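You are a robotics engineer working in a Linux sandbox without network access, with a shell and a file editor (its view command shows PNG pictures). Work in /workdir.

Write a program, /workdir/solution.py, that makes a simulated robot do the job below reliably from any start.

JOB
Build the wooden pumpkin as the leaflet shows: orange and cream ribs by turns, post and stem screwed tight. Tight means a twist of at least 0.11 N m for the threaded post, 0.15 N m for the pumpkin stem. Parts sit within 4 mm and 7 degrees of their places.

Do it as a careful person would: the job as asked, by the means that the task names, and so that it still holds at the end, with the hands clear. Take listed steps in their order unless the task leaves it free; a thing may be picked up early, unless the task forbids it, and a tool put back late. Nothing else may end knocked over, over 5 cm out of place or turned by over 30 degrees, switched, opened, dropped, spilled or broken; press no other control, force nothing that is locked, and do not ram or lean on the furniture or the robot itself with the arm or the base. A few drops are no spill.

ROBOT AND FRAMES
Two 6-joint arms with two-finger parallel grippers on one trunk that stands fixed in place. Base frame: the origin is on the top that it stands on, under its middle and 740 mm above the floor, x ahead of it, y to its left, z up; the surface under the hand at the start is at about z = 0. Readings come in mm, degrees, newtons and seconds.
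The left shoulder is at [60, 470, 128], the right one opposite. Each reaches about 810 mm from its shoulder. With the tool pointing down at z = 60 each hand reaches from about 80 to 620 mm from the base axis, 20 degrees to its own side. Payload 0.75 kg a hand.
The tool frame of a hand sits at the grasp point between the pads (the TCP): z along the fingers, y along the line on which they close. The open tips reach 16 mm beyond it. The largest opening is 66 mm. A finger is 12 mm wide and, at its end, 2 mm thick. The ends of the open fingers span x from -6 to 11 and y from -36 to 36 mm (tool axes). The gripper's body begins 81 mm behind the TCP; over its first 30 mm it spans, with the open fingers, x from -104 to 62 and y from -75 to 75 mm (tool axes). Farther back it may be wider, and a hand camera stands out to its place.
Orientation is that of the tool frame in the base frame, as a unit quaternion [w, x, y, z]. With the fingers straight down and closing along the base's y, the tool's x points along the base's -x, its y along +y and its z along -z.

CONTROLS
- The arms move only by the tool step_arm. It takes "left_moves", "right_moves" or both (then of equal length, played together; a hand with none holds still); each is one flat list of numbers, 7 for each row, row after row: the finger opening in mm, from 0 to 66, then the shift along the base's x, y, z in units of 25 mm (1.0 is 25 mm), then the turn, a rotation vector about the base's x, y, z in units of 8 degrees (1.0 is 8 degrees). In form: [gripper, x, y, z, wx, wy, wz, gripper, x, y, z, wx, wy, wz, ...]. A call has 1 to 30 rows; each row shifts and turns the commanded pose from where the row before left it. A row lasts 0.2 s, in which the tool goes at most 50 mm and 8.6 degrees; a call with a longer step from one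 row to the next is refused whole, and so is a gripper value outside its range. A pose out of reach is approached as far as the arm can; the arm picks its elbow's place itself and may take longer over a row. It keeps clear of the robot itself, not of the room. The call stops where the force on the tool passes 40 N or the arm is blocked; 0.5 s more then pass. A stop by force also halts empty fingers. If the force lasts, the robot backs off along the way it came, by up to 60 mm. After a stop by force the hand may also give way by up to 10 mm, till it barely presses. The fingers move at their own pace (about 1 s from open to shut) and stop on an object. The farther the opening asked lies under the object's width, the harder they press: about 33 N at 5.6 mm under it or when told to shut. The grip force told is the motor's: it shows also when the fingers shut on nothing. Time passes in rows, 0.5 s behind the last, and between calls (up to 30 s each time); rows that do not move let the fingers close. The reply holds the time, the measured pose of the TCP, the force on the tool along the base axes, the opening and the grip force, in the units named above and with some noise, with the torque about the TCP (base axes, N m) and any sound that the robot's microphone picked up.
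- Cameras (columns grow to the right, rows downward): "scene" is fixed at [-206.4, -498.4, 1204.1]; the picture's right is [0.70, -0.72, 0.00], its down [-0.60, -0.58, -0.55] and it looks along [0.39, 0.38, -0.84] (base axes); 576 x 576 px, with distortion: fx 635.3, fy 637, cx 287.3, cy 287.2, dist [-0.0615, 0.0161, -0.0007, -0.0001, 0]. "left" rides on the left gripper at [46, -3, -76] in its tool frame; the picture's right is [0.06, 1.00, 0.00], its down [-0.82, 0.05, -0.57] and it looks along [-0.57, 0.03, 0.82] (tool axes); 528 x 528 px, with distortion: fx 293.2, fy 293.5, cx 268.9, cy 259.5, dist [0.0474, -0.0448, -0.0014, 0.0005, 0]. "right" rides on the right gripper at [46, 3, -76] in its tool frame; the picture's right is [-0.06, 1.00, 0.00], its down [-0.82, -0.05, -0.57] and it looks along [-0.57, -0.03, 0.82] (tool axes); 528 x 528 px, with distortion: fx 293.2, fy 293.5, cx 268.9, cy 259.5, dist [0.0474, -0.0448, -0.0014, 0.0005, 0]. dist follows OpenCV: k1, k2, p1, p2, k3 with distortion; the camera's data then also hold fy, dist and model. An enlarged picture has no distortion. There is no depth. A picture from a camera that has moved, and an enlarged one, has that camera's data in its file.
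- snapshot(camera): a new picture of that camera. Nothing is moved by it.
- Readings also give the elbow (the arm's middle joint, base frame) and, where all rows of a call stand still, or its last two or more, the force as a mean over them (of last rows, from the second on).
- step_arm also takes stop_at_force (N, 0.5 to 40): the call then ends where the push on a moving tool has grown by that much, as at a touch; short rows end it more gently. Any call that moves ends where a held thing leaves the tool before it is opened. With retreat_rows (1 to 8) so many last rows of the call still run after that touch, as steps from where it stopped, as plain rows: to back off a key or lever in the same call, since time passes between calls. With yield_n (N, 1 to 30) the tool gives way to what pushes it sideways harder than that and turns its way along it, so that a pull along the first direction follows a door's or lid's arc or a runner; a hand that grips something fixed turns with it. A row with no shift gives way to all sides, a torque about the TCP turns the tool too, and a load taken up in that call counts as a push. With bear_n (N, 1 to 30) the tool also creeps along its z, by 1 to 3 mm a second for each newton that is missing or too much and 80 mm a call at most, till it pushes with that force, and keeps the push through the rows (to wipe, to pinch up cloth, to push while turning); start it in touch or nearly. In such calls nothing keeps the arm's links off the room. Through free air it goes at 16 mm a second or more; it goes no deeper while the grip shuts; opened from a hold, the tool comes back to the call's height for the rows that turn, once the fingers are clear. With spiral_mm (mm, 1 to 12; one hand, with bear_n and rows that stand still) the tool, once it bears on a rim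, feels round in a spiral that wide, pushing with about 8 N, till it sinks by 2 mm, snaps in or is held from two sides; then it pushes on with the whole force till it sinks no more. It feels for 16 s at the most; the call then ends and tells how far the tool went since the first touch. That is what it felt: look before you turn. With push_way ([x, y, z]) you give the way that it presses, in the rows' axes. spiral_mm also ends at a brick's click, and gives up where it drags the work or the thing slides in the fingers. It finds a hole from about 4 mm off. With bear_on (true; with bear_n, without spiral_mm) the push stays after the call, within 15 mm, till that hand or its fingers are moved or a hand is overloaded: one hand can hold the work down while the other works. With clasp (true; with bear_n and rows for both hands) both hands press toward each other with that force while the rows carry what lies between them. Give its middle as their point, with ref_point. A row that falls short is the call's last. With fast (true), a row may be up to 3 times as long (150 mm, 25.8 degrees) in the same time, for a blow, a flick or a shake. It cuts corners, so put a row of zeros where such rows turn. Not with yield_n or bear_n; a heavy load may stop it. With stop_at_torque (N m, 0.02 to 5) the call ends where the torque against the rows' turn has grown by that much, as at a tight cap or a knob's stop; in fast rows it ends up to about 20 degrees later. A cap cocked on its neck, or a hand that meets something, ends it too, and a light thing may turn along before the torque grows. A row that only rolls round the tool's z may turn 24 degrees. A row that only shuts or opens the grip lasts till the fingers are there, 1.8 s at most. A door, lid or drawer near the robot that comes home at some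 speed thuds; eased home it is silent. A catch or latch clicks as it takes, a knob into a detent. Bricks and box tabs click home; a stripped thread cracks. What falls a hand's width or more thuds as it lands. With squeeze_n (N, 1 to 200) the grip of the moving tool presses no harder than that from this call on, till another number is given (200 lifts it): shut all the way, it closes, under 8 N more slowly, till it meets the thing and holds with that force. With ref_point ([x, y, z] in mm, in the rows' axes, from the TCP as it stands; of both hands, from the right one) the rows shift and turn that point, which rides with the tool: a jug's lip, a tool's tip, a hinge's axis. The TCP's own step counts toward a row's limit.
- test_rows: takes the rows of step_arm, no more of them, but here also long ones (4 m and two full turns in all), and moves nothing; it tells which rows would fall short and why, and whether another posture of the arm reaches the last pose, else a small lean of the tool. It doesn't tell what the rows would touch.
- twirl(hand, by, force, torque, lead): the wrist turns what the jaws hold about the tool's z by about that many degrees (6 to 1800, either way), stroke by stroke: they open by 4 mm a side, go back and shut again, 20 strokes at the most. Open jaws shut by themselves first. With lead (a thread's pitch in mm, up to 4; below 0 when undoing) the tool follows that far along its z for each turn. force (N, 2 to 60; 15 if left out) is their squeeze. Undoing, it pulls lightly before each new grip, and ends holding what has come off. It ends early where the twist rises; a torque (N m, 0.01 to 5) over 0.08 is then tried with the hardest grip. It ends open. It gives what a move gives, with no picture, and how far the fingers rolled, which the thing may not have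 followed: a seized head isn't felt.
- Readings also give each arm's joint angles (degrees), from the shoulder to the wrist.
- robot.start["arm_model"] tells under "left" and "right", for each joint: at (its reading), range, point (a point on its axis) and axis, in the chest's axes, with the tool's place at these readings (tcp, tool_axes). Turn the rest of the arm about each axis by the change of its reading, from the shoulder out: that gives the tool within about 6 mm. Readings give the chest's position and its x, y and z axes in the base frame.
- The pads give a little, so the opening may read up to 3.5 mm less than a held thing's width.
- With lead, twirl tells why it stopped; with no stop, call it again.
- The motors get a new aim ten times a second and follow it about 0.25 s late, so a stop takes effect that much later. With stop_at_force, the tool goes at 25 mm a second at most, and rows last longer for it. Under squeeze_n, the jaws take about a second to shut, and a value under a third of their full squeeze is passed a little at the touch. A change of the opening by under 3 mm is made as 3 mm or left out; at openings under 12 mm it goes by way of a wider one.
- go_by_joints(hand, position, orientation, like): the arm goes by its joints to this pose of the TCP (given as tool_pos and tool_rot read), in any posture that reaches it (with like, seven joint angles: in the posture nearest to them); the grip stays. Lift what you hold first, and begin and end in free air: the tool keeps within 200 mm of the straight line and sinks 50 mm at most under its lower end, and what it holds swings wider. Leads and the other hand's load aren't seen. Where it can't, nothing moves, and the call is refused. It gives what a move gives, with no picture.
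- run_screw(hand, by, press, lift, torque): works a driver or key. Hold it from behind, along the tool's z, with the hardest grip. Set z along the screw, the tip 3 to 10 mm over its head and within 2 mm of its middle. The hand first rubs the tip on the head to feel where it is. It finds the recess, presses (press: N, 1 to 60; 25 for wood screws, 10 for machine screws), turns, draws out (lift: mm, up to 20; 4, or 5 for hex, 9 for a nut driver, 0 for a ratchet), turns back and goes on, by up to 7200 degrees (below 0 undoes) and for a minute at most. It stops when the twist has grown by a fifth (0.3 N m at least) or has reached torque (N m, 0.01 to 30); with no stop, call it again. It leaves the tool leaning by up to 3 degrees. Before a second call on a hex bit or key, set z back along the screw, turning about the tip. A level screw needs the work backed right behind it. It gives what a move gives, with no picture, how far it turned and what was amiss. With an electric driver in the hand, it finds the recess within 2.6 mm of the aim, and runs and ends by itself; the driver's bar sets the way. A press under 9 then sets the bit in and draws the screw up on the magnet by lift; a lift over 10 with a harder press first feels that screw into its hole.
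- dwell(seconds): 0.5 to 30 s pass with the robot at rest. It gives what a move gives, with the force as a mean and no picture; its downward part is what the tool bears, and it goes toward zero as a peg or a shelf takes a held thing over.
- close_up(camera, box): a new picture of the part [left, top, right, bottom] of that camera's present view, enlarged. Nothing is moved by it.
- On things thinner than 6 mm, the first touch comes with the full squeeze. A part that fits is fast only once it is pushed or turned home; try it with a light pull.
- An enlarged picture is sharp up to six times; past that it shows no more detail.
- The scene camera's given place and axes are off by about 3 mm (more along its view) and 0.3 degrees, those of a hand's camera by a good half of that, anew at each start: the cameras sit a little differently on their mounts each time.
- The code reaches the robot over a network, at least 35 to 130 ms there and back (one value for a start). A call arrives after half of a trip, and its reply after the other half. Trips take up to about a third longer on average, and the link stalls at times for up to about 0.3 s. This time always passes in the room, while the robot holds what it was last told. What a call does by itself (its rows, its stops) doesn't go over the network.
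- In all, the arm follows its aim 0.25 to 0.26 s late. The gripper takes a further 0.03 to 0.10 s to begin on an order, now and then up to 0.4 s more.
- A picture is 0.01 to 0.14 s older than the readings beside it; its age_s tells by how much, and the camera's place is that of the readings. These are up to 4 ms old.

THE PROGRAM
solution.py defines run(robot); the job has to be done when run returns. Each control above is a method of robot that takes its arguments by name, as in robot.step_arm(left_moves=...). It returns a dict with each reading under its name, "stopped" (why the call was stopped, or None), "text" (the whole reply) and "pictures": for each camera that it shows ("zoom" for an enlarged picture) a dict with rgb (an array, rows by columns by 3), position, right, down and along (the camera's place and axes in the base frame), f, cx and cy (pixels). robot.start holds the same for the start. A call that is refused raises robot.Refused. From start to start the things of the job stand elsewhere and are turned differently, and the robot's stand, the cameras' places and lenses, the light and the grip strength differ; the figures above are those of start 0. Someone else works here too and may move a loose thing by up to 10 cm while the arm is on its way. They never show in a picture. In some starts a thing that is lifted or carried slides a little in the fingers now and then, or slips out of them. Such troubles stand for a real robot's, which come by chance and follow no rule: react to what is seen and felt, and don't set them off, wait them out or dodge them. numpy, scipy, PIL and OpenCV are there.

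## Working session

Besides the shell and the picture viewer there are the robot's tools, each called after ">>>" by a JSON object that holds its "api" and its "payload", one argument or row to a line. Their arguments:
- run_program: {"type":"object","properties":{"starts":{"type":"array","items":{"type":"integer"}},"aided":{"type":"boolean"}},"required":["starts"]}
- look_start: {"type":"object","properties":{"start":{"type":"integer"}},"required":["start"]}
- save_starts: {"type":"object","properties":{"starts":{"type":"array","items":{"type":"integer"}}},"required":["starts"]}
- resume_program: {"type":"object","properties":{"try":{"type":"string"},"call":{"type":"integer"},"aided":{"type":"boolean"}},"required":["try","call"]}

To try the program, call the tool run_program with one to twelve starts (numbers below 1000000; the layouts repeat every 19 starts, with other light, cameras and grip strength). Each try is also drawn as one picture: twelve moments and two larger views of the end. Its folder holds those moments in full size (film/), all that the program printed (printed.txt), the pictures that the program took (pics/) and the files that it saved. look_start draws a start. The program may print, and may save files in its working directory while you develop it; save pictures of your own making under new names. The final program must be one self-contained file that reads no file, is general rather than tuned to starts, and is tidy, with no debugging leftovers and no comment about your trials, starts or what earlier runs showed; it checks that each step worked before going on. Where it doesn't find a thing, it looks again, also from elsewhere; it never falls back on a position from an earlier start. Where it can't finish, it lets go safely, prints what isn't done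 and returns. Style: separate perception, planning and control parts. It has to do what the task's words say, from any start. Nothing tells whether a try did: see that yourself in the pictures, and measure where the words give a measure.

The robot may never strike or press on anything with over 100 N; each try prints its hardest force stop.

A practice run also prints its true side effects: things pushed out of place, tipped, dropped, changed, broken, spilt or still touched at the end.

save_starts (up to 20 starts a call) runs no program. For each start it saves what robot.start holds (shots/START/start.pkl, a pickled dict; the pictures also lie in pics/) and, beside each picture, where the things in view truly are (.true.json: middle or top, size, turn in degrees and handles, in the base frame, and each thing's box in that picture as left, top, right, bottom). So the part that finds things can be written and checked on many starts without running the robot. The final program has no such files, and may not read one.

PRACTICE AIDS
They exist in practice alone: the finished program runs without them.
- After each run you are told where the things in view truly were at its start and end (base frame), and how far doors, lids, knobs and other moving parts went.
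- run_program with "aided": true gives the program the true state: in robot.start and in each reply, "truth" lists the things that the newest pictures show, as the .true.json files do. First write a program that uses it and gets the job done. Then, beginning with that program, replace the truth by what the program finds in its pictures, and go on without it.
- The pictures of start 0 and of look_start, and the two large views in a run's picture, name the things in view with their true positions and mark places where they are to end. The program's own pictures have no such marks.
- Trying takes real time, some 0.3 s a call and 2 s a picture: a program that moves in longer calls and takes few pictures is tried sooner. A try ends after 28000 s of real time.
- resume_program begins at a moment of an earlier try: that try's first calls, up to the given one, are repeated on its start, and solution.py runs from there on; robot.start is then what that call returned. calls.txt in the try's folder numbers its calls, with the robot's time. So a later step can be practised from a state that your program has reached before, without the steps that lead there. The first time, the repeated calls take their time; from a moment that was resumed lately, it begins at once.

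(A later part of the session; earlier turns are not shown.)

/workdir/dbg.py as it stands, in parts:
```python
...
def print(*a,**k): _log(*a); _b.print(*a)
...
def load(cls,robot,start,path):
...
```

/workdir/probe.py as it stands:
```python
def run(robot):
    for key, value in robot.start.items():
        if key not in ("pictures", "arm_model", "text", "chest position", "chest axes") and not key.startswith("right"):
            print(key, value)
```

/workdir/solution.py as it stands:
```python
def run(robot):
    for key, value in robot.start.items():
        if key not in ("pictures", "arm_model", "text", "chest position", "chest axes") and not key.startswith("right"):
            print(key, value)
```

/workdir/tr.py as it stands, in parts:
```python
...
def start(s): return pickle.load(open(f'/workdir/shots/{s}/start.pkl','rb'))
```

>>> {"api": "resume_program", "payload": {
  "try": "054_start1006",
  "call": 788
}}

```text
start 1006: the program ran to its end; ended at 964 s after 0 calls; force stops 0; side effects: none; picture: runs/057_start1006/film.png
truly, at the start (base frame, mm): round pumpkin base middle [188.0, 44.0, 19.0], turned -106.0 degrees; orange rib middle [400.0, 390.0, 78.0], turned -167.0 degrees; cream rib middle [420.0, 304.0, 78.0], turned -167.0 degrees; orange rib middle [410.0, 347.0, 78.0], turned -167.0 degrees; cream rib middle [423.0, -301.0, 78.0], turned 146.0 degrees; orange rib middle [448.0, -265.0, 78.0], turned 146.0 degrees; cream rib middle [430.0, 261.0, 78.0], turned -167.0 degrees; orange rib middle [398.0, -337.0, 78.0], turned 146.0 degrees; cream rib middle [373.0, -373.0, 78.0], turned 146.0 degrees; green crown middle [156.0, 246.0, 11.0], turned -118.0 degrees; wooden leaf middle [152.0, -240.0, 43.0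], turned -165.0 degrees; wooden leaf middle [163.0, -283.0, 43.0], turned -165.0 degrees; threaded post middle [434.0, 217.0, 81.0], turned 103.0 degrees; pumpkin stem middle [226.0, -137.0, 22.0], turned 91.0 degrees; short rib rack middle [405.0, -315.0, 11.0], turned -124.0 degrees; long rib rack middle [414.0, 302.0, 11.0], turned -77.0 degrees
truly, at the end (base frame, mm): round pumpkin base middle [188.0, 43.0, 19.0], turned -106.0 degrees; orange rib middle [171.0, -18.0, 80.0], turned -106.0 degrees; cream rib middle [132.0, 12.0, 80.0], turned -150.0 degrees; orange rib middle [204.0, 104.0, 80.0], turned 74.0 degrees; cream rib middle [219.0, -12.0, 80.0], turned -61.0 degrees; orange rib middle [126.0, 61.0, 80.0], turned 164.0 degrees; cream rib middle [243.0, 74.0, 80.0], turned 30.0 degrees; orange rib middle [248.0, 26.0, 80.0], turned -15.0 degrees; cream rib middle [157.0, 99.0, 80.0], turned 120.0 degrees; green crown middle [156.0, 246.0, 11.0], turned -118.0 degrees; wooden leaf middle [152.0, -240.0, 43.0], turned -165.0 degrees; wooden leaf middle [163.0, -283.0, 43.0], turned -165.0 degrees; threaded post middle [188.0, 43.0, 99.0], turned -160.0 degrees; pumpkin stem middle [226.0, -137.0, 22.0], turned 91.0 degrees; long rib rack middle [411.0, 304.0, 11.0], turned -77.0 degrees; leaf block middle [180.0, -255.0, 11.0], turned -75.0 degrees
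stopped None
clock 963.9
left_tool_pos [155.0, 249.6, 22.1]
left_tool_rot [-0.187, -0.606, 0.755, -0.164]
left_ft_force [8.1, -4.7, -1.8]
left_mean force [7.6, -4.35, -1.74]
left_ft_torque [0.28, 0.2, -0.85]
left_opening 66.0
left_finger_force 0.1
left_joint angles [48.4, -14.4, 0.0, 156.4, 51.4, 28.9, 81.9]
left_elbow [48.8, 483.0, 433.1]
```

>>> {"api": "resume_program", "payload": {
  "try": "054_start1006",
  "call": 1032
}}

```text
start 1006: the program ran to its end; ended at 1264 s after 0 calls; force stops 1, the hardest at 51 N; side effects: rp stem is still touched; picture: runs/058_start1006/film.png
truly, at the start (base frame, mm): round pumpkin base middle [188.0, 44.0, 19.0], turned -106.0 degrees; orange rib middle [400.0, 390.0, 78.0], turned -167.0 degrees; cream rib middle [420.0, 304.0, 78.0], turned -167.0 degrees; orange rib middle [410.0, 347.0, 78.0], turned -167.0 degrees; cream rib middle [423.0, -301.0, 78.0], turned 146.0 degrees; orange rib middle [448.0, -265.0, 78.0], turned 146.0 degrees; cream rib middle [430.0, 261.0, 78.0], turned -167.0 degrees; orange rib middle [398.0, -337.0, 78.0], turned 146.0 degrees; cream rib middle [373.0, -373.0, 78.0], turned 146.0 degrees; green crown middle [156.0, 246.0, 11.0], turned -118.0 degrees; wooden leaf middle [152.0, -240.0, 43.0], turned -165.0 degrees; wooden leaf middle [163.0, -283.0, 43.0], turned -165.0 degrees; threaded post middle [434.0, 217.0, 81.0], turned 103.0 degrees; pumpkin stem middle [226.0, -137.0, 22.0], turned 91.0 degrees; short rib rack middle [405.0, -315.0, 11.0], turned -124.0 degrees; long rib rack middle [414.0, 302.0, 11.0], turned -77.0 degrees
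truly, at the end (base frame, mm): round pumpkin base middle [181.0, 45.0, 19.0], turned -110.0 degrees; orange rib middle [160.0, -15.0, 80.0], turned -110.0 degrees; cream rib middle [124.0, 18.0, 80.0], turned -154.0 degrees; cream rib middle [208.0, -12.0, 80.0], turned -65.0 degrees; orange rib middle [121.0, 66.0, 80.0], turned 160.0 degrees; cream rib middle [238.0, 72.0, 80.0], turned 26.0 degrees; orange rib middle [241.0, 24.0, 80.0], turned -19.0 degrees; cream rib middle [154.0, 102.0, 80.0], turned 116.0 degrees; green crown middle [181.0, 45.0, 153.0], turned 163.0 degrees; wooden leaf middle [152.0, -240.0, 43.0], turned -165.0 degrees; wooden leaf middle [163.0, -283.0, 43.0], turned -165.0 degrees; threaded post middle [181.0, 45.0, 99.0], turned -164.0 degrees; pumpkin stem middle [181.0, 45.0, 188.0], turned -10.0 degrees; leaf pane middle [280.0, -839.0, 66.0], turned 0.0 degrees; leaf pane middle [280.0, -887.0, 66.0], turned 0.0 degrees; leaf block middle [180.0, -255.0, 11.0], turned -75.0 degrees
stopped None
clock 1264.4
left_tool_pos [188.7, 50.0, 190.5]
left_tool_rot [-0.032, 0.889, -0.456, -0.001]
left_ft_force [-2.3, 5.1, -2.5]
left_ft_torque [-0.19, -0.08, 0.14]
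left_opening 22.4
left_finger_force 33.4
left_joint angles [74.1, 17.8, 0.0, 73.2, -2.4, 91.6, -160.3]
left_elbow [101.0, 327.1, 394.9]
left joints allow a turn about the tool's z of [10.0, -330.0]
stops so far 1, the hardest at 51 N
```

>>> {"api": "resume_program", "payload": {
  "try": "054_start1006",
  "call": 981
}}

```text
start 1006: the program ran to its end; ended at 1206 s after 0 calls; force stops 1, the hardest at 51 N; side effects: none; picture: runs/059_start1006/film.png
truly, at the start (base frame, mm): round pumpkin base middle [188.0, 44.0, 19.0], turned -106.0 degrees; orange rib middle [400.0, 390.0, 78.0], turned -167.0 degrees; cream rib middle [420.0, 304.0, 78.0], turned -167.0 degrees; orange rib middle [410.0, 347.0, 78.0], turned -167.0 degrees; cream rib middle [423.0, -301.0, 78.0], turned 146.0 degrees; orange rib middle [448.0, -265.0, 78.0], turned 146.0 degrees; cream rib middle [430.0, 261.0, 78.0], turned -167.0 degrees; orange rib middle [398.0, -337.0, 78.0], turned 146.0 degrees; cream rib middle [373.0, -373.0, 78.0], turned 146.0 degrees; green crown middle [156.0, 246.0, 11.0], turned -118.0 degrees; wooden leaf middle [152.0, -240.0, 43.0], turned -165.0 degrees; wooden leaf middle [163.0, -283.0, 43.0], turned -165.0 degrees; threaded post middle [434.0, 217.0, 81.0], turned 103.0 degrees; pumpkin stem middle [226.0, -137.0, 22.0], turned 91.0 degrees; short rib rack middle [405.0, -315.0, 11.0], turned -124.0 degrees; long rib rack middle [414.0, 302.0, 11.0], turned -77.0 degrees
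truly, at the end (base frame, mm): round pumpkin base middle [188.0, 43.0, 19.0], turned -106.0 degrees; orange rib middle [171.0, -17.0, 80.0], turned -106.0 degrees; cream rib middle [132.0, 12.0, 80.0], turned -150.0 degrees; orange rib middle [204.0, 104.0, 80.0], turned 74.0 degrees; cream rib middle [219.0, -12.0, 80.0], turned -61.0 degrees; orange rib middle [126.0, 60.0, 80.0], turned 164.0 degrees; cream rib middle [243.0, 74.0, 80.0], turned 30.0 degrees; orange rib middle [248.0, 26.0, 80.0], turned -15.0 degrees; cream rib middle [157.0, 99.0, 80.0], turned 119.0 degrees; green crown middle [73.0, 216.0, 29.0], turned -74.0 degrees; wooden leaf middle [152.0, -240.0, 43.0], turned -165.0 degrees; wooden leaf middle [163.0, -283.0, 43.0], turned -165.0 degrees; threaded post middle [188.0, 43.0, 99.0], turned -160.0 degrees; pumpkin stem middle [188.0, 43.0, 191.0], turned 100.0 degrees; leaf pane middle [280.0, -839.0, 66.0], turned 0.0 degrees; leaf pane middle [280.0, -887.0, 66.0], turned 0.0 degrees
stopped None
clock 1205.7
left_tool_pos [168.8, 127.1, 247.4]
left_tool_rot [-0.033, 0.83, -0.555, -0.048]
left_ft_force [-2.2, 7.9, -4.8]
left_mean force [-1.84, 5.81, -2.9]
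left_ft_torque [-0.1, -0.06, 0.12]
left_opening 43.5
left_finger_force 0.1
left_joint angles [72.2, 4.7, 0.0, 80.8, 0.5, 101.2, -175.3]
left_elbow [85.8, 390.0, 422.1]
left joints allow a turn about the tool's z of [0.0, -350.0]
stops so far 1, the hardest at 51 N
```

>>> {"api": "resume_program", "payload": {
  "try": "054_start1006",
  "call": 790
}}

```text
start 1006: the program ran to its end; ended at 972 s after 0 calls; force stops 1, the hardest at 51 N; side effects: none; picture: runs/060_start1006/film.png
truly, at the start (base frame, mm): round pumpkin base middle [188.0, 44.0, 19.0], turned -106.0 degrees; orange rib middle [400.0, 390.0, 78.0], turned -167.0 degrees; cream rib middle [420.0, 304.0, 78.0], turned -167.0 degrees; orange rib middle [410.0, 347.0, 78.0], turned -167.0 degrees; cream rib middle [423.0, -301.0, 78.0], turned 146.0 degrees; orange rib middle [448.0, -265.0, 78.0], turned 146.0 degrees; cream rib middle [430.0, 261.0, 78.0], turned -167.0 degrees; orange rib middle [398.0, -337.0, 78.0], turned 146.0 degrees; cream rib middle [373.0, -373.0, 78.0], turned 146.0 degrees; green crown middle [156.0, 246.0, 11.0], turned -118.0 degrees; wooden leaf middle [152.0, -240.0, 43.0], turned -165.0 degrees; wooden leaf middle [163.0, -283.0, 43.0], turned -165.0 degrees; threaded post middle [434.0, 217.0, 81.0], turned 103.0 degrees; pumpkin stem middle [226.0, -137.0, 22.0], turned 91.0 degrees; short rib rack middle [405.0, -315.0, 11.0], turned -124.0 degrees; long rib rack middle [414.0, 302.0, 11.0], turned -77.0 degrees
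truly, at the end (base frame, mm): round pumpkin base middle [188.0, 43.0, 19.0], turned -106.0 degrees; orange rib middle [171.0, -18.0, 80.0], turned -106.0 degrees; cream rib middle [132.0, 12.0, 80.0], turned -150.0 degrees; orange rib middle [204.0, 104.0, 80.0], turned 74.0 degrees; cream rib middle [219.0, -12.0, 80.0], turned -61.0 degrees; orange rib middle [126.0, 61.0, 80.0], turned 164.0 degrees; cream rib middle [243.0, 74.0, 80.0], turned 30.0 degrees; orange rib middle [248.0, 26.0, 80.0], turned -15.0 degrees; cream rib middle [157.0, 99.0, 80.0], turned 120.0 degrees; green crown middle [156.0, 246.0, 11.0], turned -118.0 degrees; wooden leaf middle [152.0, -240.0, 43.0], turned -165.0 degrees; wooden leaf middle [163.0, -283.0, 43.0], turned -165.0 degrees; threaded post middle [188.0, 43.0, 99.0], turned -160.0 degrees; pumpkin stem middle [226.0, -137.0, 22.0], turned 91.0 degrees; long rib rack middle [411.0, 304.0, 11.0], turned -77.0 degrees; leaf block middle [180.0, -255.0, 11.0], turned -75.0 degrees
stopped None
clock 971.9
left_tool_pos [212.8, 525.4, 307.0]
left_tool_rot [0.11, -0.104, 0.988, -0.039]
left_ft_force [1.6, -2.1, -4.7]
left_ft_torque [-0.07, -0.13, 0.11]
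left_opening 66.0
left_finger_force 0.1
left_joint angles [-31.6, -41.3, 0.0, 110.1, 9.7, 101.5, -17.0]
left_elbow [-71.0, 390.1, 392.9]
left joints allow a turn about the tool's z of [150.0, -190.0]
stops so far 1, the hardest at 51 N
```

>>> {"api": "resume_program", "payload": {
  "try": "054_start1006",
  "call": 786
}}

```text
start 1006: the program ran to its end; ended at 962 s after 0 calls; force stops 0; side effects: none; picture: runs/061_start1006/film.png
truly, at the start (base frame, mm): round pumpkin base middle [188.0, 44.0, 19.0], turned -106.0 degrees; orange rib middle [400.0, 390.0, 78.0], turned -167.0 degrees; cream rib middle [420.0, 304.0, 78.0], turned -167.0 degrees; orange rib middle [410.0, 347.0, 78.0], turned -167.0 degrees; cream rib middle [423.0, -301.0, 78.0], turned 146.0 degrees; orange rib middle [448.0, -265.0, 78.0], turned 146.0 degrees; cream rib middle [430.0, 261.0, 78.0], turned -167.0 degrees; orange rib middle [398.0, -337.0, 78.0], turned 146.0 degrees; cream rib middle [373.0, -373.0, 78.0], turned 146.0 degrees; green crown middle [156.0, 246.0, 11.0], turned -118.0 degrees; wooden leaf middle [152.0, -240.0, 43.0], turned -165.0 degrees; wooden leaf middle [163.0, -283.0, 43.0], turned -165.0 degrees; threaded post middle [434.0, 217.0, 81.0], turned 103.0 degrees; pumpkin stem middle [226.0, -137.0, 22.0], turned 91.0 degrees; short rib rack middle [405.0, -315.0, 11.0], turned -124.0 degrees; long rib rack middle [414.0, 302.0, 11.0], turned -77.0 degrees
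truly, at the end (base frame, mm): round pumpkin base middle [188.0, 43.0, 19.0], turned -106.0 degrees; orange rib middle [171.0, -18.0, 80.0], turned -106.0 degrees; cream rib middle [132.0, 12.0, 80.0], turned -150.0 degrees; orange rib middle [204.0, 104.0, 80.0], turned 74.0 degrees; cream rib middle [219.0, -12.0, 80.0], turned -61.0 degrees; orange rib middle [126.0, 61.0, 80.0], turned 164.0 degrees; cream rib middle [243.0, 74.0, 80.0], turned 30.0 degrees; orange rib middle [248.0, 26.0, 80.0], turned -15.0 degrees; cream rib middle [157.0, 99.0, 80.0], turned 120.0 degrees; green crown middle [156.0, 246.0, 11.0], turned -118.0 degrees; wooden leaf middle [152.0, -240.0, 43.0], turned -165.0 degrees; wooden leaf middle [163.0, -283.0, 43.0], turned -165.0 degrees; threaded post middle [188.0, 43.0, 99.0], turned -160.0 degrees; pumpkin stem middle [226.0, -137.0, 22.0], turned 91.0 degrees; long rib rack middle [411.0, 304.0, 11.0], turned -77.0 degrees; leaf block middle [180.0, -255.0, 11.0], turned -75.0 degrees
stopped None
clock 962.0
left_tool_pos [155.6, 249.6, 22.3]
left_tool_rot [-0.187, -0.607, 0.754, -0.165]
left_ft_force [7.3, -1.4, 6.7]
left_ft_torque [0.65, 0.42, -0.96]
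left_opening 66.0
left_finger_force 0.1
left_joint angles [48.3, -14.4, 0.0, 156.4, 51.5, 28.9, 81.9]
left_elbow [49.0, 483.1, 432.9]
left hand out of reach, approached as far as the arm can row 1 (row 1: the arm would meet the robot's body; short by 4.0 mm and 0.0 degrees)
left joints allow a turn about the tool's z of [250.0, 0.0]
```

>>> {"api": "resume_program", "payload": {
  "try": "054_start1006",
  "call": 789
}}

```text
start 1006: the program ran to its end; ended at 966 s after 0 calls; force stops 1, the hardest at 51 N; side effects: none; picture: runs/062_start1006/film.png
truly, at the start (base frame, mm): round pumpkin base middle [188.0, 44.0, 19.0], turned -106.0 degrees; orange rib middle [400.0, 390.0, 78.0], turned -167.0 degrees; cream rib middle [420.0, 304.0, 78.0], turned -167.0 degrees; orange rib middle [410.0, 347.0, 78.0], turned -167.0 degrees; cream rib middle [423.0, -301.0, 78.0], turned 146.0 degrees; orange rib middle [448.0, -265.0, 78.0], turned 146.0 degrees; cream rib middle [430.0, 261.0, 78.0], turned -167.0 degrees; orange rib middle [398.0, -337.0, 78.0], turned 146.0 degrees; cream rib middle [373.0, -373.0, 78.0], turned 146.0 degrees; green crown middle [156.0, 246.0, 11.0], turned -118.0 degrees; wooden leaf middle [152.0, -240.0, 43.0], turned -165.0 degrees; wooden leaf middle [163.0, -283.0, 43.0], turned -165.0 degrees; threaded post middle [434.0, 217.0, 81.0], turned 103.0 degrees; pumpkin stem middle [226.0, -137.0, 22.0], turned 91.0 degrees; short rib rack middle [405.0, -315.0, 11.0], turned -124.0 degrees; long rib rack middle [414.0, 302.0, 11.0], turned -77.0 degrees
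truly, at the end (base frame, mm): round pumpkin base middle [188.0, 43.0, 19.0], turned -106.0 degrees; orange rib middle [171.0, -18.0, 80.0], turned -106.0 degrees; cream rib middle [132.0, 12.0, 80.0], turned -150.0 degrees; orange rib middle [204.0, 104.0, 80.0], turned 74.0 degrees; cream rib middle [219.0, -12.0, 80.0], turned -61.0 degrees; orange rib middle [126.0, 61.0, 80.0], turned 164.0 degrees; cream rib middle [243.0, 74.0, 80.0], turned 30.0 degrees; orange rib middle [248.0, 26.0, 80.0], turned -15.0 degrees; cream rib middle [157.0, 99.0, 80.0], turned 120.0 degrees; green crown middle [156.0, 246.0, 11.0], turned -118.0 degrees; wooden leaf middle [152.0, -240.0, 43.0], turned -165.0 degrees; wooden leaf middle [163.0, -283.0, 43.0], turned -165.0 degrees; threaded post middle [188.0, 43.0, 99.0], turned -160.0 degrees; pumpkin stem middle [226.0, -137.0, 22.0], turned 91.0 degrees; long rib rack middle [411.0, 304.0, 11.0], turned -77.0 degrees; leaf block middle [180.0, -255.0, 11.0], turned -75.0 degrees
stopped stopped (left hand): the force on the tool passed its limit at 51 N (the readings are from after the stop); the commanded pose is now the measured one
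clock 965.5
left_tool_pos [154.5, 252.7, 22.2]
left_tool_rot [-0.113, -0.426, 0.878, -0.186]
left_ft_force [-1.6, 2.9, 1.5]
left_ft_torque [-0.06, -0.17, -0.19]
left_opening 66.0
left_finger_force 0.1
left_joint angles [52.3, -15.9, 0.0, 156.0, 40.3, 26.8, 69.7]
left_elbow [45.0, 490.1, 432.9]
stops so far 1, the hardest at 51 N
stopped (left hand) the force on the tool passed its limit at 51 N (the readings are from after the stop); the commanded pose is now the measured one
```

View /workdir/runs/061_start1006/film.png

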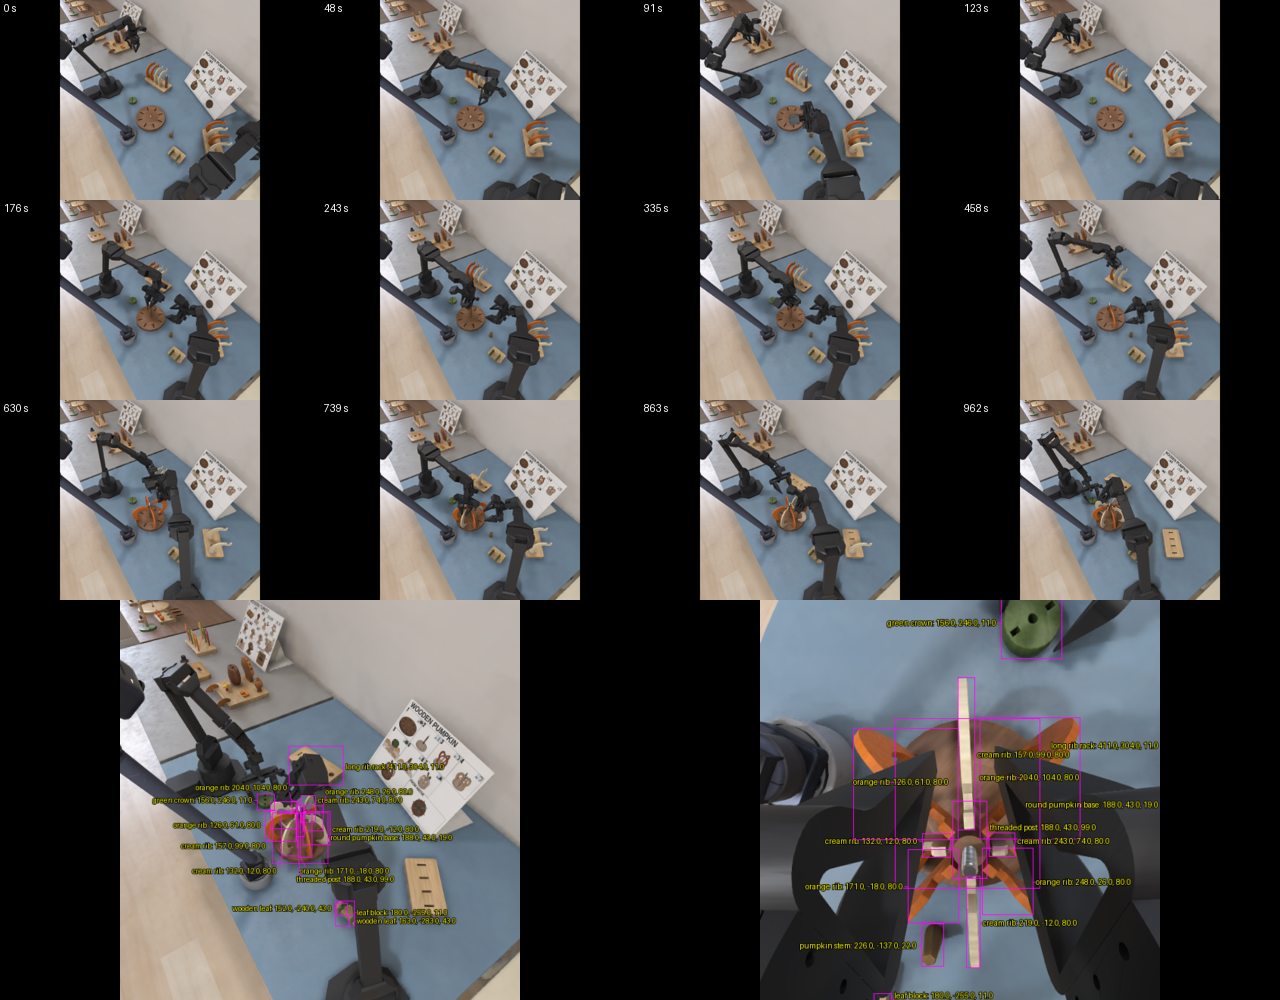

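```bash
cd /workdir && cat src/*.py > solution.py; cat src/f_world.py; cat runs/054_start1003/printed.txt; sed -n '60,82p' runs/054_start1003/calls.txt | tr '\n' ';'; grep -n go_by runs/054_start10*/calls.txt
```

```text
# =====================================================================================
# What is known of the table
# =====================================================================================

Grasp = namedtuple("Grasp", "place width cost firm")


def pinch(x, z, lean, width, cost=0.0, heading=0.0):
    """Both ways round of a grasp that closes along y and comes from above, leaning toward +x."""
    return [Grasp(turn(z=heading) @ shift(x, 0, z) @ turn(y=180 + lean) @ turn(z=flip), width,
                  cost + (min(abs(lean), 90) / 35) ** 2, True) for flip in (0, 180)]


def rescue_grasps(shape, spots, necks):
    """Grasps that serve only to lift a fallen plate and to pass it to the other hand.

    They take its faces from any side at the `spots`, or else its edges with the fingertips at the `necks`:
    x, z, the angle to x at which the fingers close, and the width there.
    """
    faces = [Grasp(shift(x, 0, z) @ turn(y=lean) @ turn(z=flip) @ shift(z=-6), 6, 6.0, False)
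             for x, z in spots for lean in range(0, 360, 30) for flip in (0, 180)]
    edges = [Grasp(shift(x, 0, z) @ turn(y=-across) @ turn(x=side) @ turn(z=flip)
                   @ shift(z=1.5 - 6 * abs(np.sin(lean * DEG))) @ turn(y=lean) @ shift(z=-16),
                   width, 10.0 + (lean / 22) ** 2, False)
             for x, z, across, width in necks
             for side in (90, -90) for flip in (90, -90) for lean in (0, -22, 22, -44, 44)]
    return [grasp for grasp in faces + edges if (shape.distance(carry(grasp.place, PALM[:, :3])) > PALM[:, 3]).all()]


def spun(rest, step=15):
    return [turn(z=angle) @ rest for angle in range(0, 360, step)]


class Kind:
    """What is known of a sort of thing.

    `rests` are the poses in which it stays on the table; it looks much the same in all its `flips`.
    `slots` are the radius, the mouths' heights and the number of its slots.
    A part's `tip` goes in first, `depth` deep. A `threaded` part may be held at any turn and is screwed the last bit.
    """

    def __init__(self, shapes, rests, grasps=(), tip=(0, 0, 0), depth=0.0, threaded=False, slots=None):
        self.shapes, self.rests, self.grasps, self.slots = shapes, rests, sum(grasps, []), slots
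        self.firm_grasps = [grasp for grasp in self.grasps if grasp.firm]
        self.tip, self.depth, self.threaded = np.array(tip, float), depth, threaded
        self.turns = spun(np.eye(4)) if threaded else [np.eye(4)]
        self.flips = [np.eye(4)]
        if grasps and isinstance(shapes[0], Lathe):
            self.flips.append(shift(*2 * shapes[0].middle) @ turn(x=180))
        self.entry = depth - threaded * THREAD_TRAVEL
        points = np.concatenate([shape.points for shape in shapes])
        self.points = points[np.unique(np.round(points / 9), axis=0, return_index=True)[1]]


BASE_KIND = Kind([BASE, STUD], [shift(z=BASE_TOP)], slots=(SLOT_RADIUS, [0], 8))
PLATE_RESTS = spun(shift(z=3) @ turn(x=90), 12) + spun(shift(z=3) @ turn(x=-90), 12)
RIB_KIND = Kind([RIB], PLATE_RESTS, [
    *(pinch(-8, 117, lean, 6) for lean in (-30, -20, -10, 0, 10, 20, 30)),
    *(pinch(9, 108, lean, 6, 0.2) for lean in (10, 20, 30, 40, 50)),
    *(pinch(25, 86, lean, 6, 0.6) for lean in (40, 55, 70)),
    *(pinch(-28, 116, lean, 6, 1.0) for lean in (-45, -30, -15)),
    pinch(31, 58, 90, 6, 3.0), pinch(14, 17, 135, 6, 3.0),
    rescue_grasps(RIB, [(0, -4), (14, 16), (28, 44), (27, 78), (10, 105), (-20, 115), (-45, 109)],
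                  [(0, -8, 0, 27.8), (22.5, 27, -27, 25), (29.6, 58, -4, 26.1), (24.4, 85, 20, 26.1), (7, 107, 54, 25),
                   (-18, 115.4, 84, 24.3)])],
    tip=(0, 0, -RIB_TENON), depth=RIB_TENON)
LEAF_KIND = Kind([LEAF], PLATE_RESTS, [
    *(pinch(20, 35, lean, 6) for lean in (-20, -10, 0, 10, 20)),
    *(pinch(27, 32, lean, 6, 0.3) for lean in (30, 45, 60)),
    *(pinch(16 + lean / 5, 49, lean, 6, 2.0) for lean in (-10, 5, 20)),
    pinch(33, 24, 90, 6, 2.0), pinch(43, 17, 105, 6, 3.0), pinch(0, 0, 180, 6, 3.0), pinch(-2, -3, 215, 6, 3.0),
    rescue_grasps(LEAF, [(0, 0), (17, 38), (33, 24)], [(0, -6, 0, 9), (6.5, 10, -38, 12)])],
    tip=(0, 0, -LEAF_TENON), depth=LEAF_TENON)
POST_KIND = Kind([POST, POST_STUD], spun(shift(z=10) @ turn(y=90), 10), [
    *(pinch(0, 114, lean, 20) for lean in (0, 10, 20, 30)),
    *(pinch(8, height, lean, 20, 1.0) for height in (45, 75) for lean in (60, 75, 90)),
    pinch(6, 20, 90, 20, 3.0), pinch(6, 20, 125, 20, 3.0), pinch(6, 108, 50, 20, 3.0), pinch(8, 108, 90, 20, 3.0)],
    depth=STUD_HEIGHT, threaded=True)
STEM_KIND = Kind([STEM], [np.eye(4), *spun(shift(z=12.5) @ turn(y=96), 24)], [
    *(pinch(0, 25, lean, 23) for lean in (0, 10, 20, 30)),
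    *(pinch(lean / 8, 33, lean, 22, 1.5) for lean in (10, 25, 40, 55)),
    *(pinch(7, 14, lean, 24, 1.0) for lean in (45, 60, 75, 90, 105, 120, 135))],
    depth=POST_HEIGHT - CROWN_SEAT - CROWN_HEIGHT, threaded=True)
CROWN_KIND = Kind([CROWN], [np.eye(4), shift(z=CROWN_HEIGHT) @ turn(x=180)], [
    pinch(8 * np.sin(lean * DEG), 13 + 8 * np.cos(lean * DEG), lean, 58, 0, heading)
    for heading in np.arange(0, 360, 11.25) for lean in (0, 15, 30, 45, 90, 180)],
    tip=(0, 0, CROWN_RECESS), depth=POST_HEIGHT - POST_WOOD, slots=(LEAF_RADIUS, [CROWN_HEIGHT, CROWN_RECESS], 2))


class Thing:
    """A part, a holder or the base. Things that stand in another one, or are held, ride on its frame.

    A part is `askew` if it neither sits in a place of its own nor lies flat on the table.
    """

    def __init__(self, name, kind, material, holder=None, along=0.0, height=0.0):
        self.name, self.kind, self.material = name, kind, material
        self.holder, self.home = holder, shift(0, along * HOLDER_PITCH, height)
        self.frame = Frame(self.home, holder and holder.frame)
        self.bodies = [Body(shape, self.frame, None if count else material) for count, shape in enumerate(kind.shapes)]
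        self.body, self.askew = self.bodies[0], False

    def world(self):
        return self.frame.world()

    def points(self):
        return carry(self.world(), self.kind.points)


class World:
    """The things of the job, as far as they have been found, and the fixed obstacles."""

    def __init__(self, shoulders):
        self.base = Thing("base", BASE_KIND, "walnut")
        self.holders = long_rack, short_rack, block = [
            Thing(name, Kind([shape], spun(np.eye(4), 12)), "pine")
            for name, shape in (("long rack", LONG_RACK), ("short rack", SHORT_RACK), ("leaf block", LEAF_BLOCK))]
        self.ribs = [Thing(f"{colour} rib", RIB_KIND, colour, rack, start + k, HOLDER_TOP)
                     for rack, start, colours in ((long_rack, -2, "orange orange cream cream"),
                                                  (short_rack, -1.5, "orange cream orange cream"))
                     for k, colour in enumerate(colours.split())]
        self.leaves = [Thing("leaf", LEAF_KIND, "green", block, along, HOLDER_TOP) for along in (-0.5, 0.5)]
        self.post = Thing("post", POST_KIND, "walnut", long_rack, 2, POST_FOOT)
        self.crown, self.stem = Thing("crown", CROWN_KIND, "green"), Thing("stem", STEM_KIND, "bark")
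        self.things = [self.base, *self.holders, *self.ribs, *self.leaves, self.post, self.crown, self.stem]
        self.missing, self.mounted = self.standing(), {}
        pedestal = Lathe([(105, 0), (105, 20), (72, 30), (62, 150)], spacing=20, sides=12)
        self.fixtures = [Body(Lathe([(48, 0), (48, 70), (26, 90), (26, 900)], spacing=40, sides=12), Frame(np.eye(4))),
                         *(Body(pedestal, Frame(shift(x, y))) for x, y, _ in shoulders)]

    def place_leaflet(self, outline):
        self.fixtures[3:] = [Body(Prism(outline, 0, LEAFLET_HEIGHT, spacing=40), Frame(np.eye(4)), "paper")]

    def standing(self):
        """The things that are neither held nor in another one."""
        return [thing for thing in self.things if thing.frame.parent is None]

    def unmount(self, thing):
        thing.askew |= thing.frame.parent is not None
        thing.frame.attach(None)
        self.mounted.pop(thing, None)

    def lose(self, thing):
        self.unmount(thing)
        if thing not in self.missing:
            self.missing.append(thing)

    def group(self, thing):
        """A thing and all that rides on it."""
        return [thing] + [other for other in self.things if other is not thing and thing.frame in other.frame.chain()]

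    def carrier(self, thing):
        """The thing that stands on the table and bears this one; else this one."""
        return next((other for other in self.things if other.frame is thing.frame.chain()[-1]), thing)

    def rests(self, thing):
        """Whether a thing lies on the table or on something else, and not inside either."""
        points = thing.points()
        distances = np.minimum(points[:, 2], distances_to(self.bodies(without=self.group(thing)), points))
        return points[:, 2].min() > -6 and distances.min() < 8 and np.mean(distances < -3) < 0.3

    def on_stud(self, part):
        """Whether a stud reaches well into a threaded part."""
        return part.kind.threaded and distances_to(self.bodies(without=[part]), carry(part.world(), 3 * UP)) < 0

    def bodies(self, without=()):
        return self.fixtures + [body for thing in self.things for body in thing.bodies
                                if thing not in without and self.carrier(thing) not in self.missing]


Trouble: the right arm stopped: out of reach.
The post is tight: it has borne a twist of 0.22 N m.
The stem is tight: it has borne a twist of 0.21 N m.
The pumpkin is built.
60 143.8 s step_arm;61 144.8 s step_arm;62 145.8 s step_arm;63 146.9 s step_arm;64 147.9 s step_arm;65 148.9 s step_arm;66 149.9 s step_arm;67 151.4 s step_arm;68 151.5 s close_up;69 151.6 s close_up;70 156.9 s step_arm;71 161.5 s step_arm;72 163.7 s step_arm;73 165.3 s step_arm;74 170.4 s step_arm;75 171.3 s go_by_joints;76 173.7 s step_arm;77 173.8 s close_up;78 174.0 s close_up;79 174.3 s close_up;80 174.6 s close_up;81 174.8 s close_up;82 174.9 s close_up;runs/054_start1000/calls.txt:1:1 0.9 s go_by_joints
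runs/054_start1000/calls.txt:3:3 4.8 s go_by_joints
runs/054_start1001/calls.txt:1:1 1.3 s go_by_joints
runs/054_start1001/calls.txt:3:3 4.9 s go_by_joints
runs/054_start1002/calls.txt:1:1 0.8 s go_by_joints
runs/054_start1002/calls.txt:3:3 4.6 s go_by_joints
runs/054_start1003/calls.txt:1:1 0.9 s go_by_joints
runs/054_start1003/calls.txt:3:3 5.2 s go_by_joints
runs/054_start1003/calls.txt:75:75 171.3 s go_by_joints
runs/054_start1004/calls.txt:1:1 0.9 s go_by_joints
runs/054_start1004/calls.txt:3:3 4.7 s go_by_joints
runs/054_start1005/calls.txt:1:1 0.9 s go_by_joints
runs/054_start1005/calls.txt:3:3 4.9 s go_by_joints
runs/054_start1006/calls.txt:1:1 0.8 s go_by_joints
runs/054_start1006/calls.txt:3:3 4.2 s go_by_joints
runs/054_start1006/calls.txt:789:789 965.5 s go_by_joints
runs/054_start1006/calls.txt:1069:1069 1308.3 s go_by_joints
runs/054_start1007/calls.txt:1:1 0.9 s go_by_joints
runs/054_start1007/calls.txt:3:3 5.1 s go_by_joints
runs/054_start1008/calls.txt:1:1 1.0 s go_by_joints
runs/054_start1008/calls.txt:3:3 6.9 s go_by_joints
runs/054_start1009/calls.txt:1:1 0.9 s go_by_joints
runs/054_start1009/calls.txt:3:3 5.1 s go_by_joints
```

```bash
cd /workdir && sed -i 's/ and not key.startswith("right")//' probe.py && cp probe.py solution.py; grep -l "test_rows" *.py; grep -h -A3 "out of reach" runs/*/log.txt | cut -c1-260 | grep -i "reach" | sort | uniq -c | sort -rn | head -30
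```

```text
e3.py
      3 Trouble: the left arm stopped: out of reach.
      1 [623   755s cpu  43] TROUBLE in hover : the left arm stopped: out of reach
      1 [623   755s cpu  43] NOTE step_arm left hand out of reach, approached as far as the arm can : row 1 (row 1: the arm is stretched; short by 3.0 mm and 0.0 degrees)
      1 [524   693s cpu  37] NOTE step_arm left hand out of reach, approached as far as the arm can : row 20 (row 20: joint 4 at its end (1 is at the shoulder); short by 10.0 mm and 2.0 degrees)
      1 [1033  1329s cpu  69] NOTE step_arm left hand out of reach, approached as far as the arm can : row 21 (row 21: joint 4 at its end (1 is at the shoulder); short by 33.0 mm and 4.0 degrees)
```

>>> {"api": "resume_program", "payload": {
  "try": "054_start1003",
  "call": 73
}}

```text
start 1003: the program ran to its end; ended at 165 s after 0 calls; force stops 0; side effects: rp post is still touched; picture: runs/063_start1003/film.png
truly, at the start (base frame, mm): round pumpkin base middle [262.0, -48.0, 19.0], turned -70.0 degrees; orange rib middle [487.0, 412.0, 78.0], turned 157.0 degrees; cream rib middle [452.0, 331.0, 78.0], turned 157.0 degrees; orange rib middle [469.0, 372.0, 78.0], turned 157.0 degrees; cream rib middle [519.0, -261.0, 78.0], turned 178.0 degrees; orange rib middle [520.0, -217.0, 78.0], turned 178.0 degrees; cream rib middle [435.0, 291.0, 78.0], turned 157.0 degrees; orange rib middle [517.0, -305.0, 78.0], turned 178.0 degrees; cream rib middle [515.0, -349.0, 78.0], turned 178.0 degrees; green crown middle [249.0, 149.0, 11.0], turned -99.0 degrees; wooden leaf middle [130.0, -311.0, 43.0], turned -158.0 degrees; wooden leaf middle [147.0, -352.0, 43.0], turned -158.0 degrees; threaded post middle [411.0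, 253.0, 81.0], turned 67.0 degrees; pumpkin stem middle [185.0, -228.0, 22.0], turned 102.0 degrees; short rib rack middle [511.0, -283.0, 11.0], turned -92.0 degrees; leaf block middle [160.0, -323.0, 11.0], turned -68.0 degrees
truly, at the end (base frame, mm): round pumpkin base middle [262.0, -48.0, 19.0], turned -70.0 degrees; orange rib middle [487.0, 413.0, 78.0], turned 156.0 degrees; cream rib middle [451.0, 332.0, 78.0], turned 156.0 degrees; orange rib middle [469.0, 372.0, 78.0], turned 156.0 degrees; cream rib middle [519.0, -261.0, 78.0], turned 178.0 degrees; orange rib middle [520.0, -217.0, 78.0], turned 178.0 degrees; cream rib middle [433.0, 292.0, 78.0], turned 156.0 degrees; orange rib middle [517.0, -305.0, 78.0], turned 178.0 degrees; cream rib middle [515.0, -349.0, 78.0], turned 178.0 degrees; green crown middle [249.0, 149.0, 11.0], turned -99.0 degrees; wooden leaf middle [130.0, -311.0, 43.0], turned -158.0 degrees; wooden leaf middle [147.0, -352.0, 43.0], turned -158.0 degrees; threaded post middle [262.0, -47.0, 159.0], turned -70.0 degrees; pumpkin stem middle [185.0, -228.0, 22.0], turned 102.0 degrees; leaf pane middle [280.0, -939.0, 66.0], turned 0.0 degrees; leaf pane middle [280.0, -987.0, 66.0], turned 0.0 degrees
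stopped None
clock 165.3
left_tool_pos [264.0, -42.2, 198.6]
left_tool_rot [0.088, 0.846, 0.501, -0.158]
left_ft_force [-2.7, 7.4, -2.5]
left_ft_torque [0.01, -0.02, -0.1]
left_opening 18.4
left_finger_force 33.0
left_joint angles [62.0, 32.9, 0.0, 49.8, 17.6, 86.2, -56.2]
left_elbow [160.0, 281.9, 347.1]
right_tool_pos [236.0, -793.5, 343.0]
right_tool_rot [0.089, 0.627, 0.774, 0.025]
right_ft_force [3.7, -7.7, 5.5]
right_ft_torque [-0.15, 0.06, 0.08]
right_opening 66.0
right_finger_force 0.0
right_joint angles [-65.3, 0.4, 0.0, 67.7, 7.3, 103.9, 15.0]
right_elbow [86.1, -526.0, 427.9]
left joints allow a turn about the tool's z of [120.0, -230.0]
```

>>> {"api": "resume_program", "payload": {
  "try": "054_start1003",
  "call": 74
}}

```text
start 1003: the program ran to its end; ended at 170 s after 0 calls; force stops 0; side effects: rp post is still touched; picture: runs/064_start1003/film.png
truly, at the start (base frame, mm): round pumpkin base middle [262.0, -48.0, 19.0], turned -70.0 degrees; orange rib middle [487.0, 412.0, 78.0], turned 157.0 degrees; cream rib middle [452.0, 331.0, 78.0], turned 157.0 degrees; orange rib middle [469.0, 372.0, 78.0], turned 157.0 degrees; cream rib middle [519.0, -261.0, 78.0], turned 178.0 degrees; orange rib middle [520.0, -217.0, 78.0], turned 178.0 degrees; cream rib middle [435.0, 291.0, 78.0], turned 157.0 degrees; orange rib middle [517.0, -305.0, 78.0], turned 178.0 degrees; cream rib middle [515.0, -349.0, 78.0], turned 178.0 degrees; green crown middle [249.0, 149.0, 11.0], turned -99.0 degrees; wooden leaf middle [130.0, -311.0, 43.0], turned -158.0 degrees; wooden leaf middle [147.0, -352.0, 43.0], turned -158.0 degrees; threaded post middle [411.0, 253.0, 81.0], turned 67.0 degrees; pumpkin stem middle [185.0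, -228.0, 22.0], turned 102.0 degrees; short rib rack middle [511.0, -283.0, 11.0], turned -92.0 degrees; leaf block middle [160.0, -323.0, 11.0], turned -68.0 degrees
truly, at the end (base frame, mm): round pumpkin base middle [262.0, -48.0, 19.0], turned -70.0 degrees; orange rib middle [487.0, 413.0, 78.0], turned 156.0 degrees; cream rib middle [451.0, 332.0, 78.0], turned 156.0 degrees; orange rib middle [469.0, 372.0, 78.0], turned 156.0 degrees; cream rib middle [519.0, -261.0, 78.0], turned 178.0 degrees; orange rib middle [520.0, -217.0, 78.0], turned 178.0 degrees; cream rib middle [433.0, 292.0, 78.0], turned 156.0 degrees; orange rib middle [517.0, -305.0, 78.0], turned 178.0 degrees; cream rib middle [515.0, -349.0, 78.0], turned 178.0 degrees; green crown middle [249.0, 149.0, 11.0], turned -99.0 degrees; wooden leaf middle [130.0, -311.0, 43.0], turned -158.0 degrees; wooden leaf middle [147.0, -352.0, 43.0], turned -158.0 degrees; threaded post middle [215.0, 423.0, 282.0], turned 30.0 degrees; pumpkin stem middle [185.0, -228.0, 22.0], turned 102.0 degrees; leaf pane middle [280.0, -939.0, 66.0], turned 0.0 degrees; leaf pane middle [280.0, -987.0, 66.0], turned 0.0 degrees
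stopped None
clock 170.4
left_tool_pos [217.8, 420.0, 319.0]
left_tool_rot [0.101, 0.166, 0.98, -0.029]
left_ft_force [3.9, -1.5, 4.3]
left_ft_torque [0.01, -0.13, -0.06]
left_opening 18.4
left_finger_force 33.0
left_joint angles [14.8, -40.7, 0.0, 107.1, 2.3, 101.8, -3.7]
left_elbow [-86.0, 507.9, 394.1]
right_tool_pos [235.7, -793.1, 343.0]
right_tool_rot [0.089, 0.628, 0.773, 0.025]
right_ft_force [2.9, -6.1, 4.0]
right_ft_torque [-0.12, 0.04, 0.09]
right_opening 66.0
right_finger_force 0.0
right_joint angles [-65.3, 0.3, 0.0, 67.8, 7.3, 103.9, 15.0]
right_elbow [86.1, -526.0, 427.9]
left joints allow a turn about the tool's z of [170.0, -170.0]
```

```bash
cd /workdir && cat src/*.py > solution.py; cat e3.py | head -60; python3 - <<'EOF'
import pickle
s=pickle.load(open('shots/0/start.pkl','rb'))
m=s['arm_model']['left']
for k in m: print(k,m[k])
EOF
```

```text
def run(robot):
    x=X(robot); h='right'; o='left'
    T={}
    for t in robot.start['truth']: T.setdefault(t['name'],[]).append(t)
    x.go(h,x.cmd[h][0]+[0,0,60]); x.go(h,[300,-150,240],tool(50))
    def probe(h,p,R,d):
        c,C=x.cmd[h]; rows=[66,*((np.array(p)-c)/25),*(np.degrees(R2rv(R@C.T))/8)]+[66,*(np.array(d)/25),0,0,0]*29
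        r=x.call('test_rows',**{h+'_moves':[float(v) for v in rows]})
        x.log[-1]['probe']=(p,R,d); print('PROBE',p,d,r['text'][:230])
    import io,contextlib
    for y in (-20,-90,-160):
        for hd,pt in ((0,0),(45,0),(90,0),(135,0),(180,0),(0,-20),(0,25),(90,40)):
            for z in (150,):
                print('hd',hd,'pt',pt,end=' '); probe(h,[250,y,z],tool(hd,pt),[-8,0,0])
    for z in (30,80,220): print('hd 0 z',z,end=' '); probe(h,[250,-60,z],tool(0),[-8,0,0])
    def take(h,p,hd,op,up):
        x.go(h,p+[0,0,up],tool(hd),grip=op); x.go(h,p+[0,0,30],fix=1); x.go(h,p,fix=2); x.show(h,'at'); x.pic(h,tag=f'pre{x.n}')
        x.rows(h,np.zeros(3),np.zeros(3),grip=0); x.show(h,'shut'); c=x.cmd[h]
        x.go(h,x.cmd[h][0]+[0,0,up],mm=15); x.show(h,'up'); return c
    B=np.array([252,-18,24.])
    t=T['wooden leaf'][0]; c=np.array(t['centre'])
    x.go(h,[330,-300,260],tool(50))
    for k,(hd,el) in enumerate(((-92,25),(-80,15),(-100,40))):
        x.go(o,*lookpose(c,hd,el,400),still=3); zoom(x,o,c,110,f'leaf{k}')
    x.go(o,[280,200,260],tool(-60))
    t=[t for t in T['orange rib'] if t['centre'][1]<0][0]
    p=np.array(t['centre'])+Rz(t['yaw'])@[-12,0,66]
    x.go(h,p+[0,0,100],tool(0)); take(h,p,t['yaw']-180,30,100)
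    x.go(h,[330,-130,240],tool(60)); x.go(h,[250,-20,175],tool(30),still=4)
    x.pic(h,tag='own')
    for k,(hd,el,d) in enumerate(((-60,20,300),(-90,25,300),(-40,35,300),(-65,45,320),(-100,40,300),(-60,12,330))):
        c=B+[0,0,60]
        x.go(o,*lookpose(c,hd,el,d),still=4); zoom(x,o,c,240,f'rib{k}'); zoom(x,o,B+[0,0,85],160,f'ribz{k}')
    x.go(o,[280,200,260],tool(-60))
    x.save()
at [6.23, -0.42, 0.0, 87.31, -0.08, 94.32, 6.28]
range [[-175.0, 175.0], [-104.0, 70.0], [0.0, 0.0], [2.0, 178.0], [-175.0, 175.0], [-105.0, 126.0], [-175.0, 175.0]]
point [[60.0, 470.0, -48.0], [60.0, 470.0, 0.0], [60.0, 470.0, 0.0], [117.0, 463.8, 300.5], [315.5, 442.1, 311.3], [414.8, 431.3, 316.7], [412.6, 431.7, 212.0]]
axis [[0.0, 0.0, -1.0], [0.1085, 0.9941, 0.0], [0.0, 0.0, 0.0], [0.1085, 0.9941, 0.0], [-0.9926, 0.1083, -0.0543], [0.1084, 0.9941, 0.0014], [0.0208, -0.0036, 0.9998]]
slides [False, False, False, False, False, False, False]
tcp [410.7, 432.0, 117.0]
tool_axes [[-0.9998, -0.0018, 0.02], [-0.0017, 1.0, 0.0037], [-0.02, 0.0036, -0.9998]]
```

```bash
cd /workdir && cp probe.py solution.py
```

```text
(no output)
```

>>> {"api": "resume_program", "payload": {
  "try": "054_start1003",
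  "call": 72
}}

```text
start 1003: the program ran to its end; ended at 164 s after 0 calls; force stops 0; side effects: rp post is still touched; picture: runs/065_start1003/film.png
truly, at the start (base frame, mm): round pumpkin base middle [262.0, -48.0, 19.0], turned -70.0 degrees; orange rib middle [487.0, 412.0, 78.0], turned 157.0 degrees; cream rib middle [452.0, 331.0, 78.0], turned 157.0 degrees; orange rib middle [469.0, 372.0, 78.0], turned 157.0 degrees; cream rib middle [519.0, -261.0, 78.0], turned 178.0 degrees; orange rib middle [520.0, -217.0, 78.0], turned 178.0 degrees; cream rib middle [435.0, 291.0, 78.0], turned 157.0 degrees; orange rib middle [517.0, -305.0, 78.0], turned 178.0 degrees; cream rib middle [515.0, -349.0, 78.0], turned 178.0 degrees; green crown middle [249.0, 149.0, 11.0], turned -99.0 degrees; wooden leaf middle [130.0, -311.0, 43.0], turned -158.0 degrees; wooden leaf middle [147.0, -352.0, 43.0], turned -158.0 degrees; threaded post middle [411.0, 253.0, 81.0], turned 67.0 degrees; pumpkin stem middle [185.0, -228.0, 22.0], turned 102.0 degrees; short rib rack middle [511.0, -283.0, 11.0], turned -92.0 degrees; leaf block middle [160.0, -323.0, 11.0], turned -68.0 degrees
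truly, at the end (base frame, mm): round pumpkin base middle [262.0, -48.0, 19.0], turned -70.0 degrees; orange rib middle [487.0, 413.0, 78.0], turned 156.0 degrees; cream rib middle [451.0, 332.0, 78.0], turned 156.0 degrees; orange rib middle [469.0, 372.0, 78.0], turned 156.0 degrees; cream rib middle [519.0, -261.0, 78.0], turned 178.0 degrees; orange rib middle [520.0, -217.0, 78.0], turned 178.0 degrees; cream rib middle [433.0, 292.0, 78.0], turned 156.0 degrees; orange rib middle [517.0, -305.0, 78.0], turned 178.0 degrees; cream rib middle [515.0, -349.0, 78.0], turned 178.0 degrees; green crown middle [249.0, 149.0, 11.0], turned -99.0 degrees; wooden leaf middle [130.0, -311.0, 43.0], turned -158.0 degrees; wooden leaf middle [147.0, -352.0, 43.0], turned -158.0 degrees; threaded post middle [261.0, -48.0, 130.0], turned -70.0 degrees; pumpkin stem middle [185.0, -228.0, 22.0], turned 102.0 degrees; leaf pane middle [280.0, -939.0, 66.0], turned 0.0 degrees; leaf block middle [160.0, -323.0, 11.0], turned -68.0 degrees
stopped None
clock 163.7
left_tool_pos [263.1, -43.0, 169.5]
left_tool_rot [0.088, 0.845, 0.502, -0.161]
left_ft_force [-5.5, 12.0, -3.5]
left_ft_torque [-0.13, -0.03, -0.05]
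left_opening 18.4
left_finger_force 33.0
left_joint angles [62.0, 32.3, 0.0, 56.6, 18.1, 80.2, -58.0]
left_elbow [159.0, 283.9, 350.1]
right_tool_pos [236.1, -793.6, 343.0]
right_tool_rot [0.089, 0.627, 0.774, 0.025]
right_ft_force [4.0, -8.3, 6.1]
right_ft_torque [-0.15, 0.06, 0.08]
right_opening 66.0
right_finger_force 0.0
right_joint angles [-65.2, 0.4, 0.0, 67.7, 7.3, 103.9, 15.0]
right_elbow [86.1, -526.0, 427.9]
right hand out of reach, approached as far as the arm can row 6 (row 6: the arm would meet the robot's body; short by 12.0 mm and 7.0 degrees)
right joints allow a turn about the tool's z of [150.0, -190.0]
```

```bash
cd /workdir && cat src/*.py > solution.py; md5sum solution.py
```

```text
24ed6e9415e57205374e4a3bc50a8350  solution.py
```

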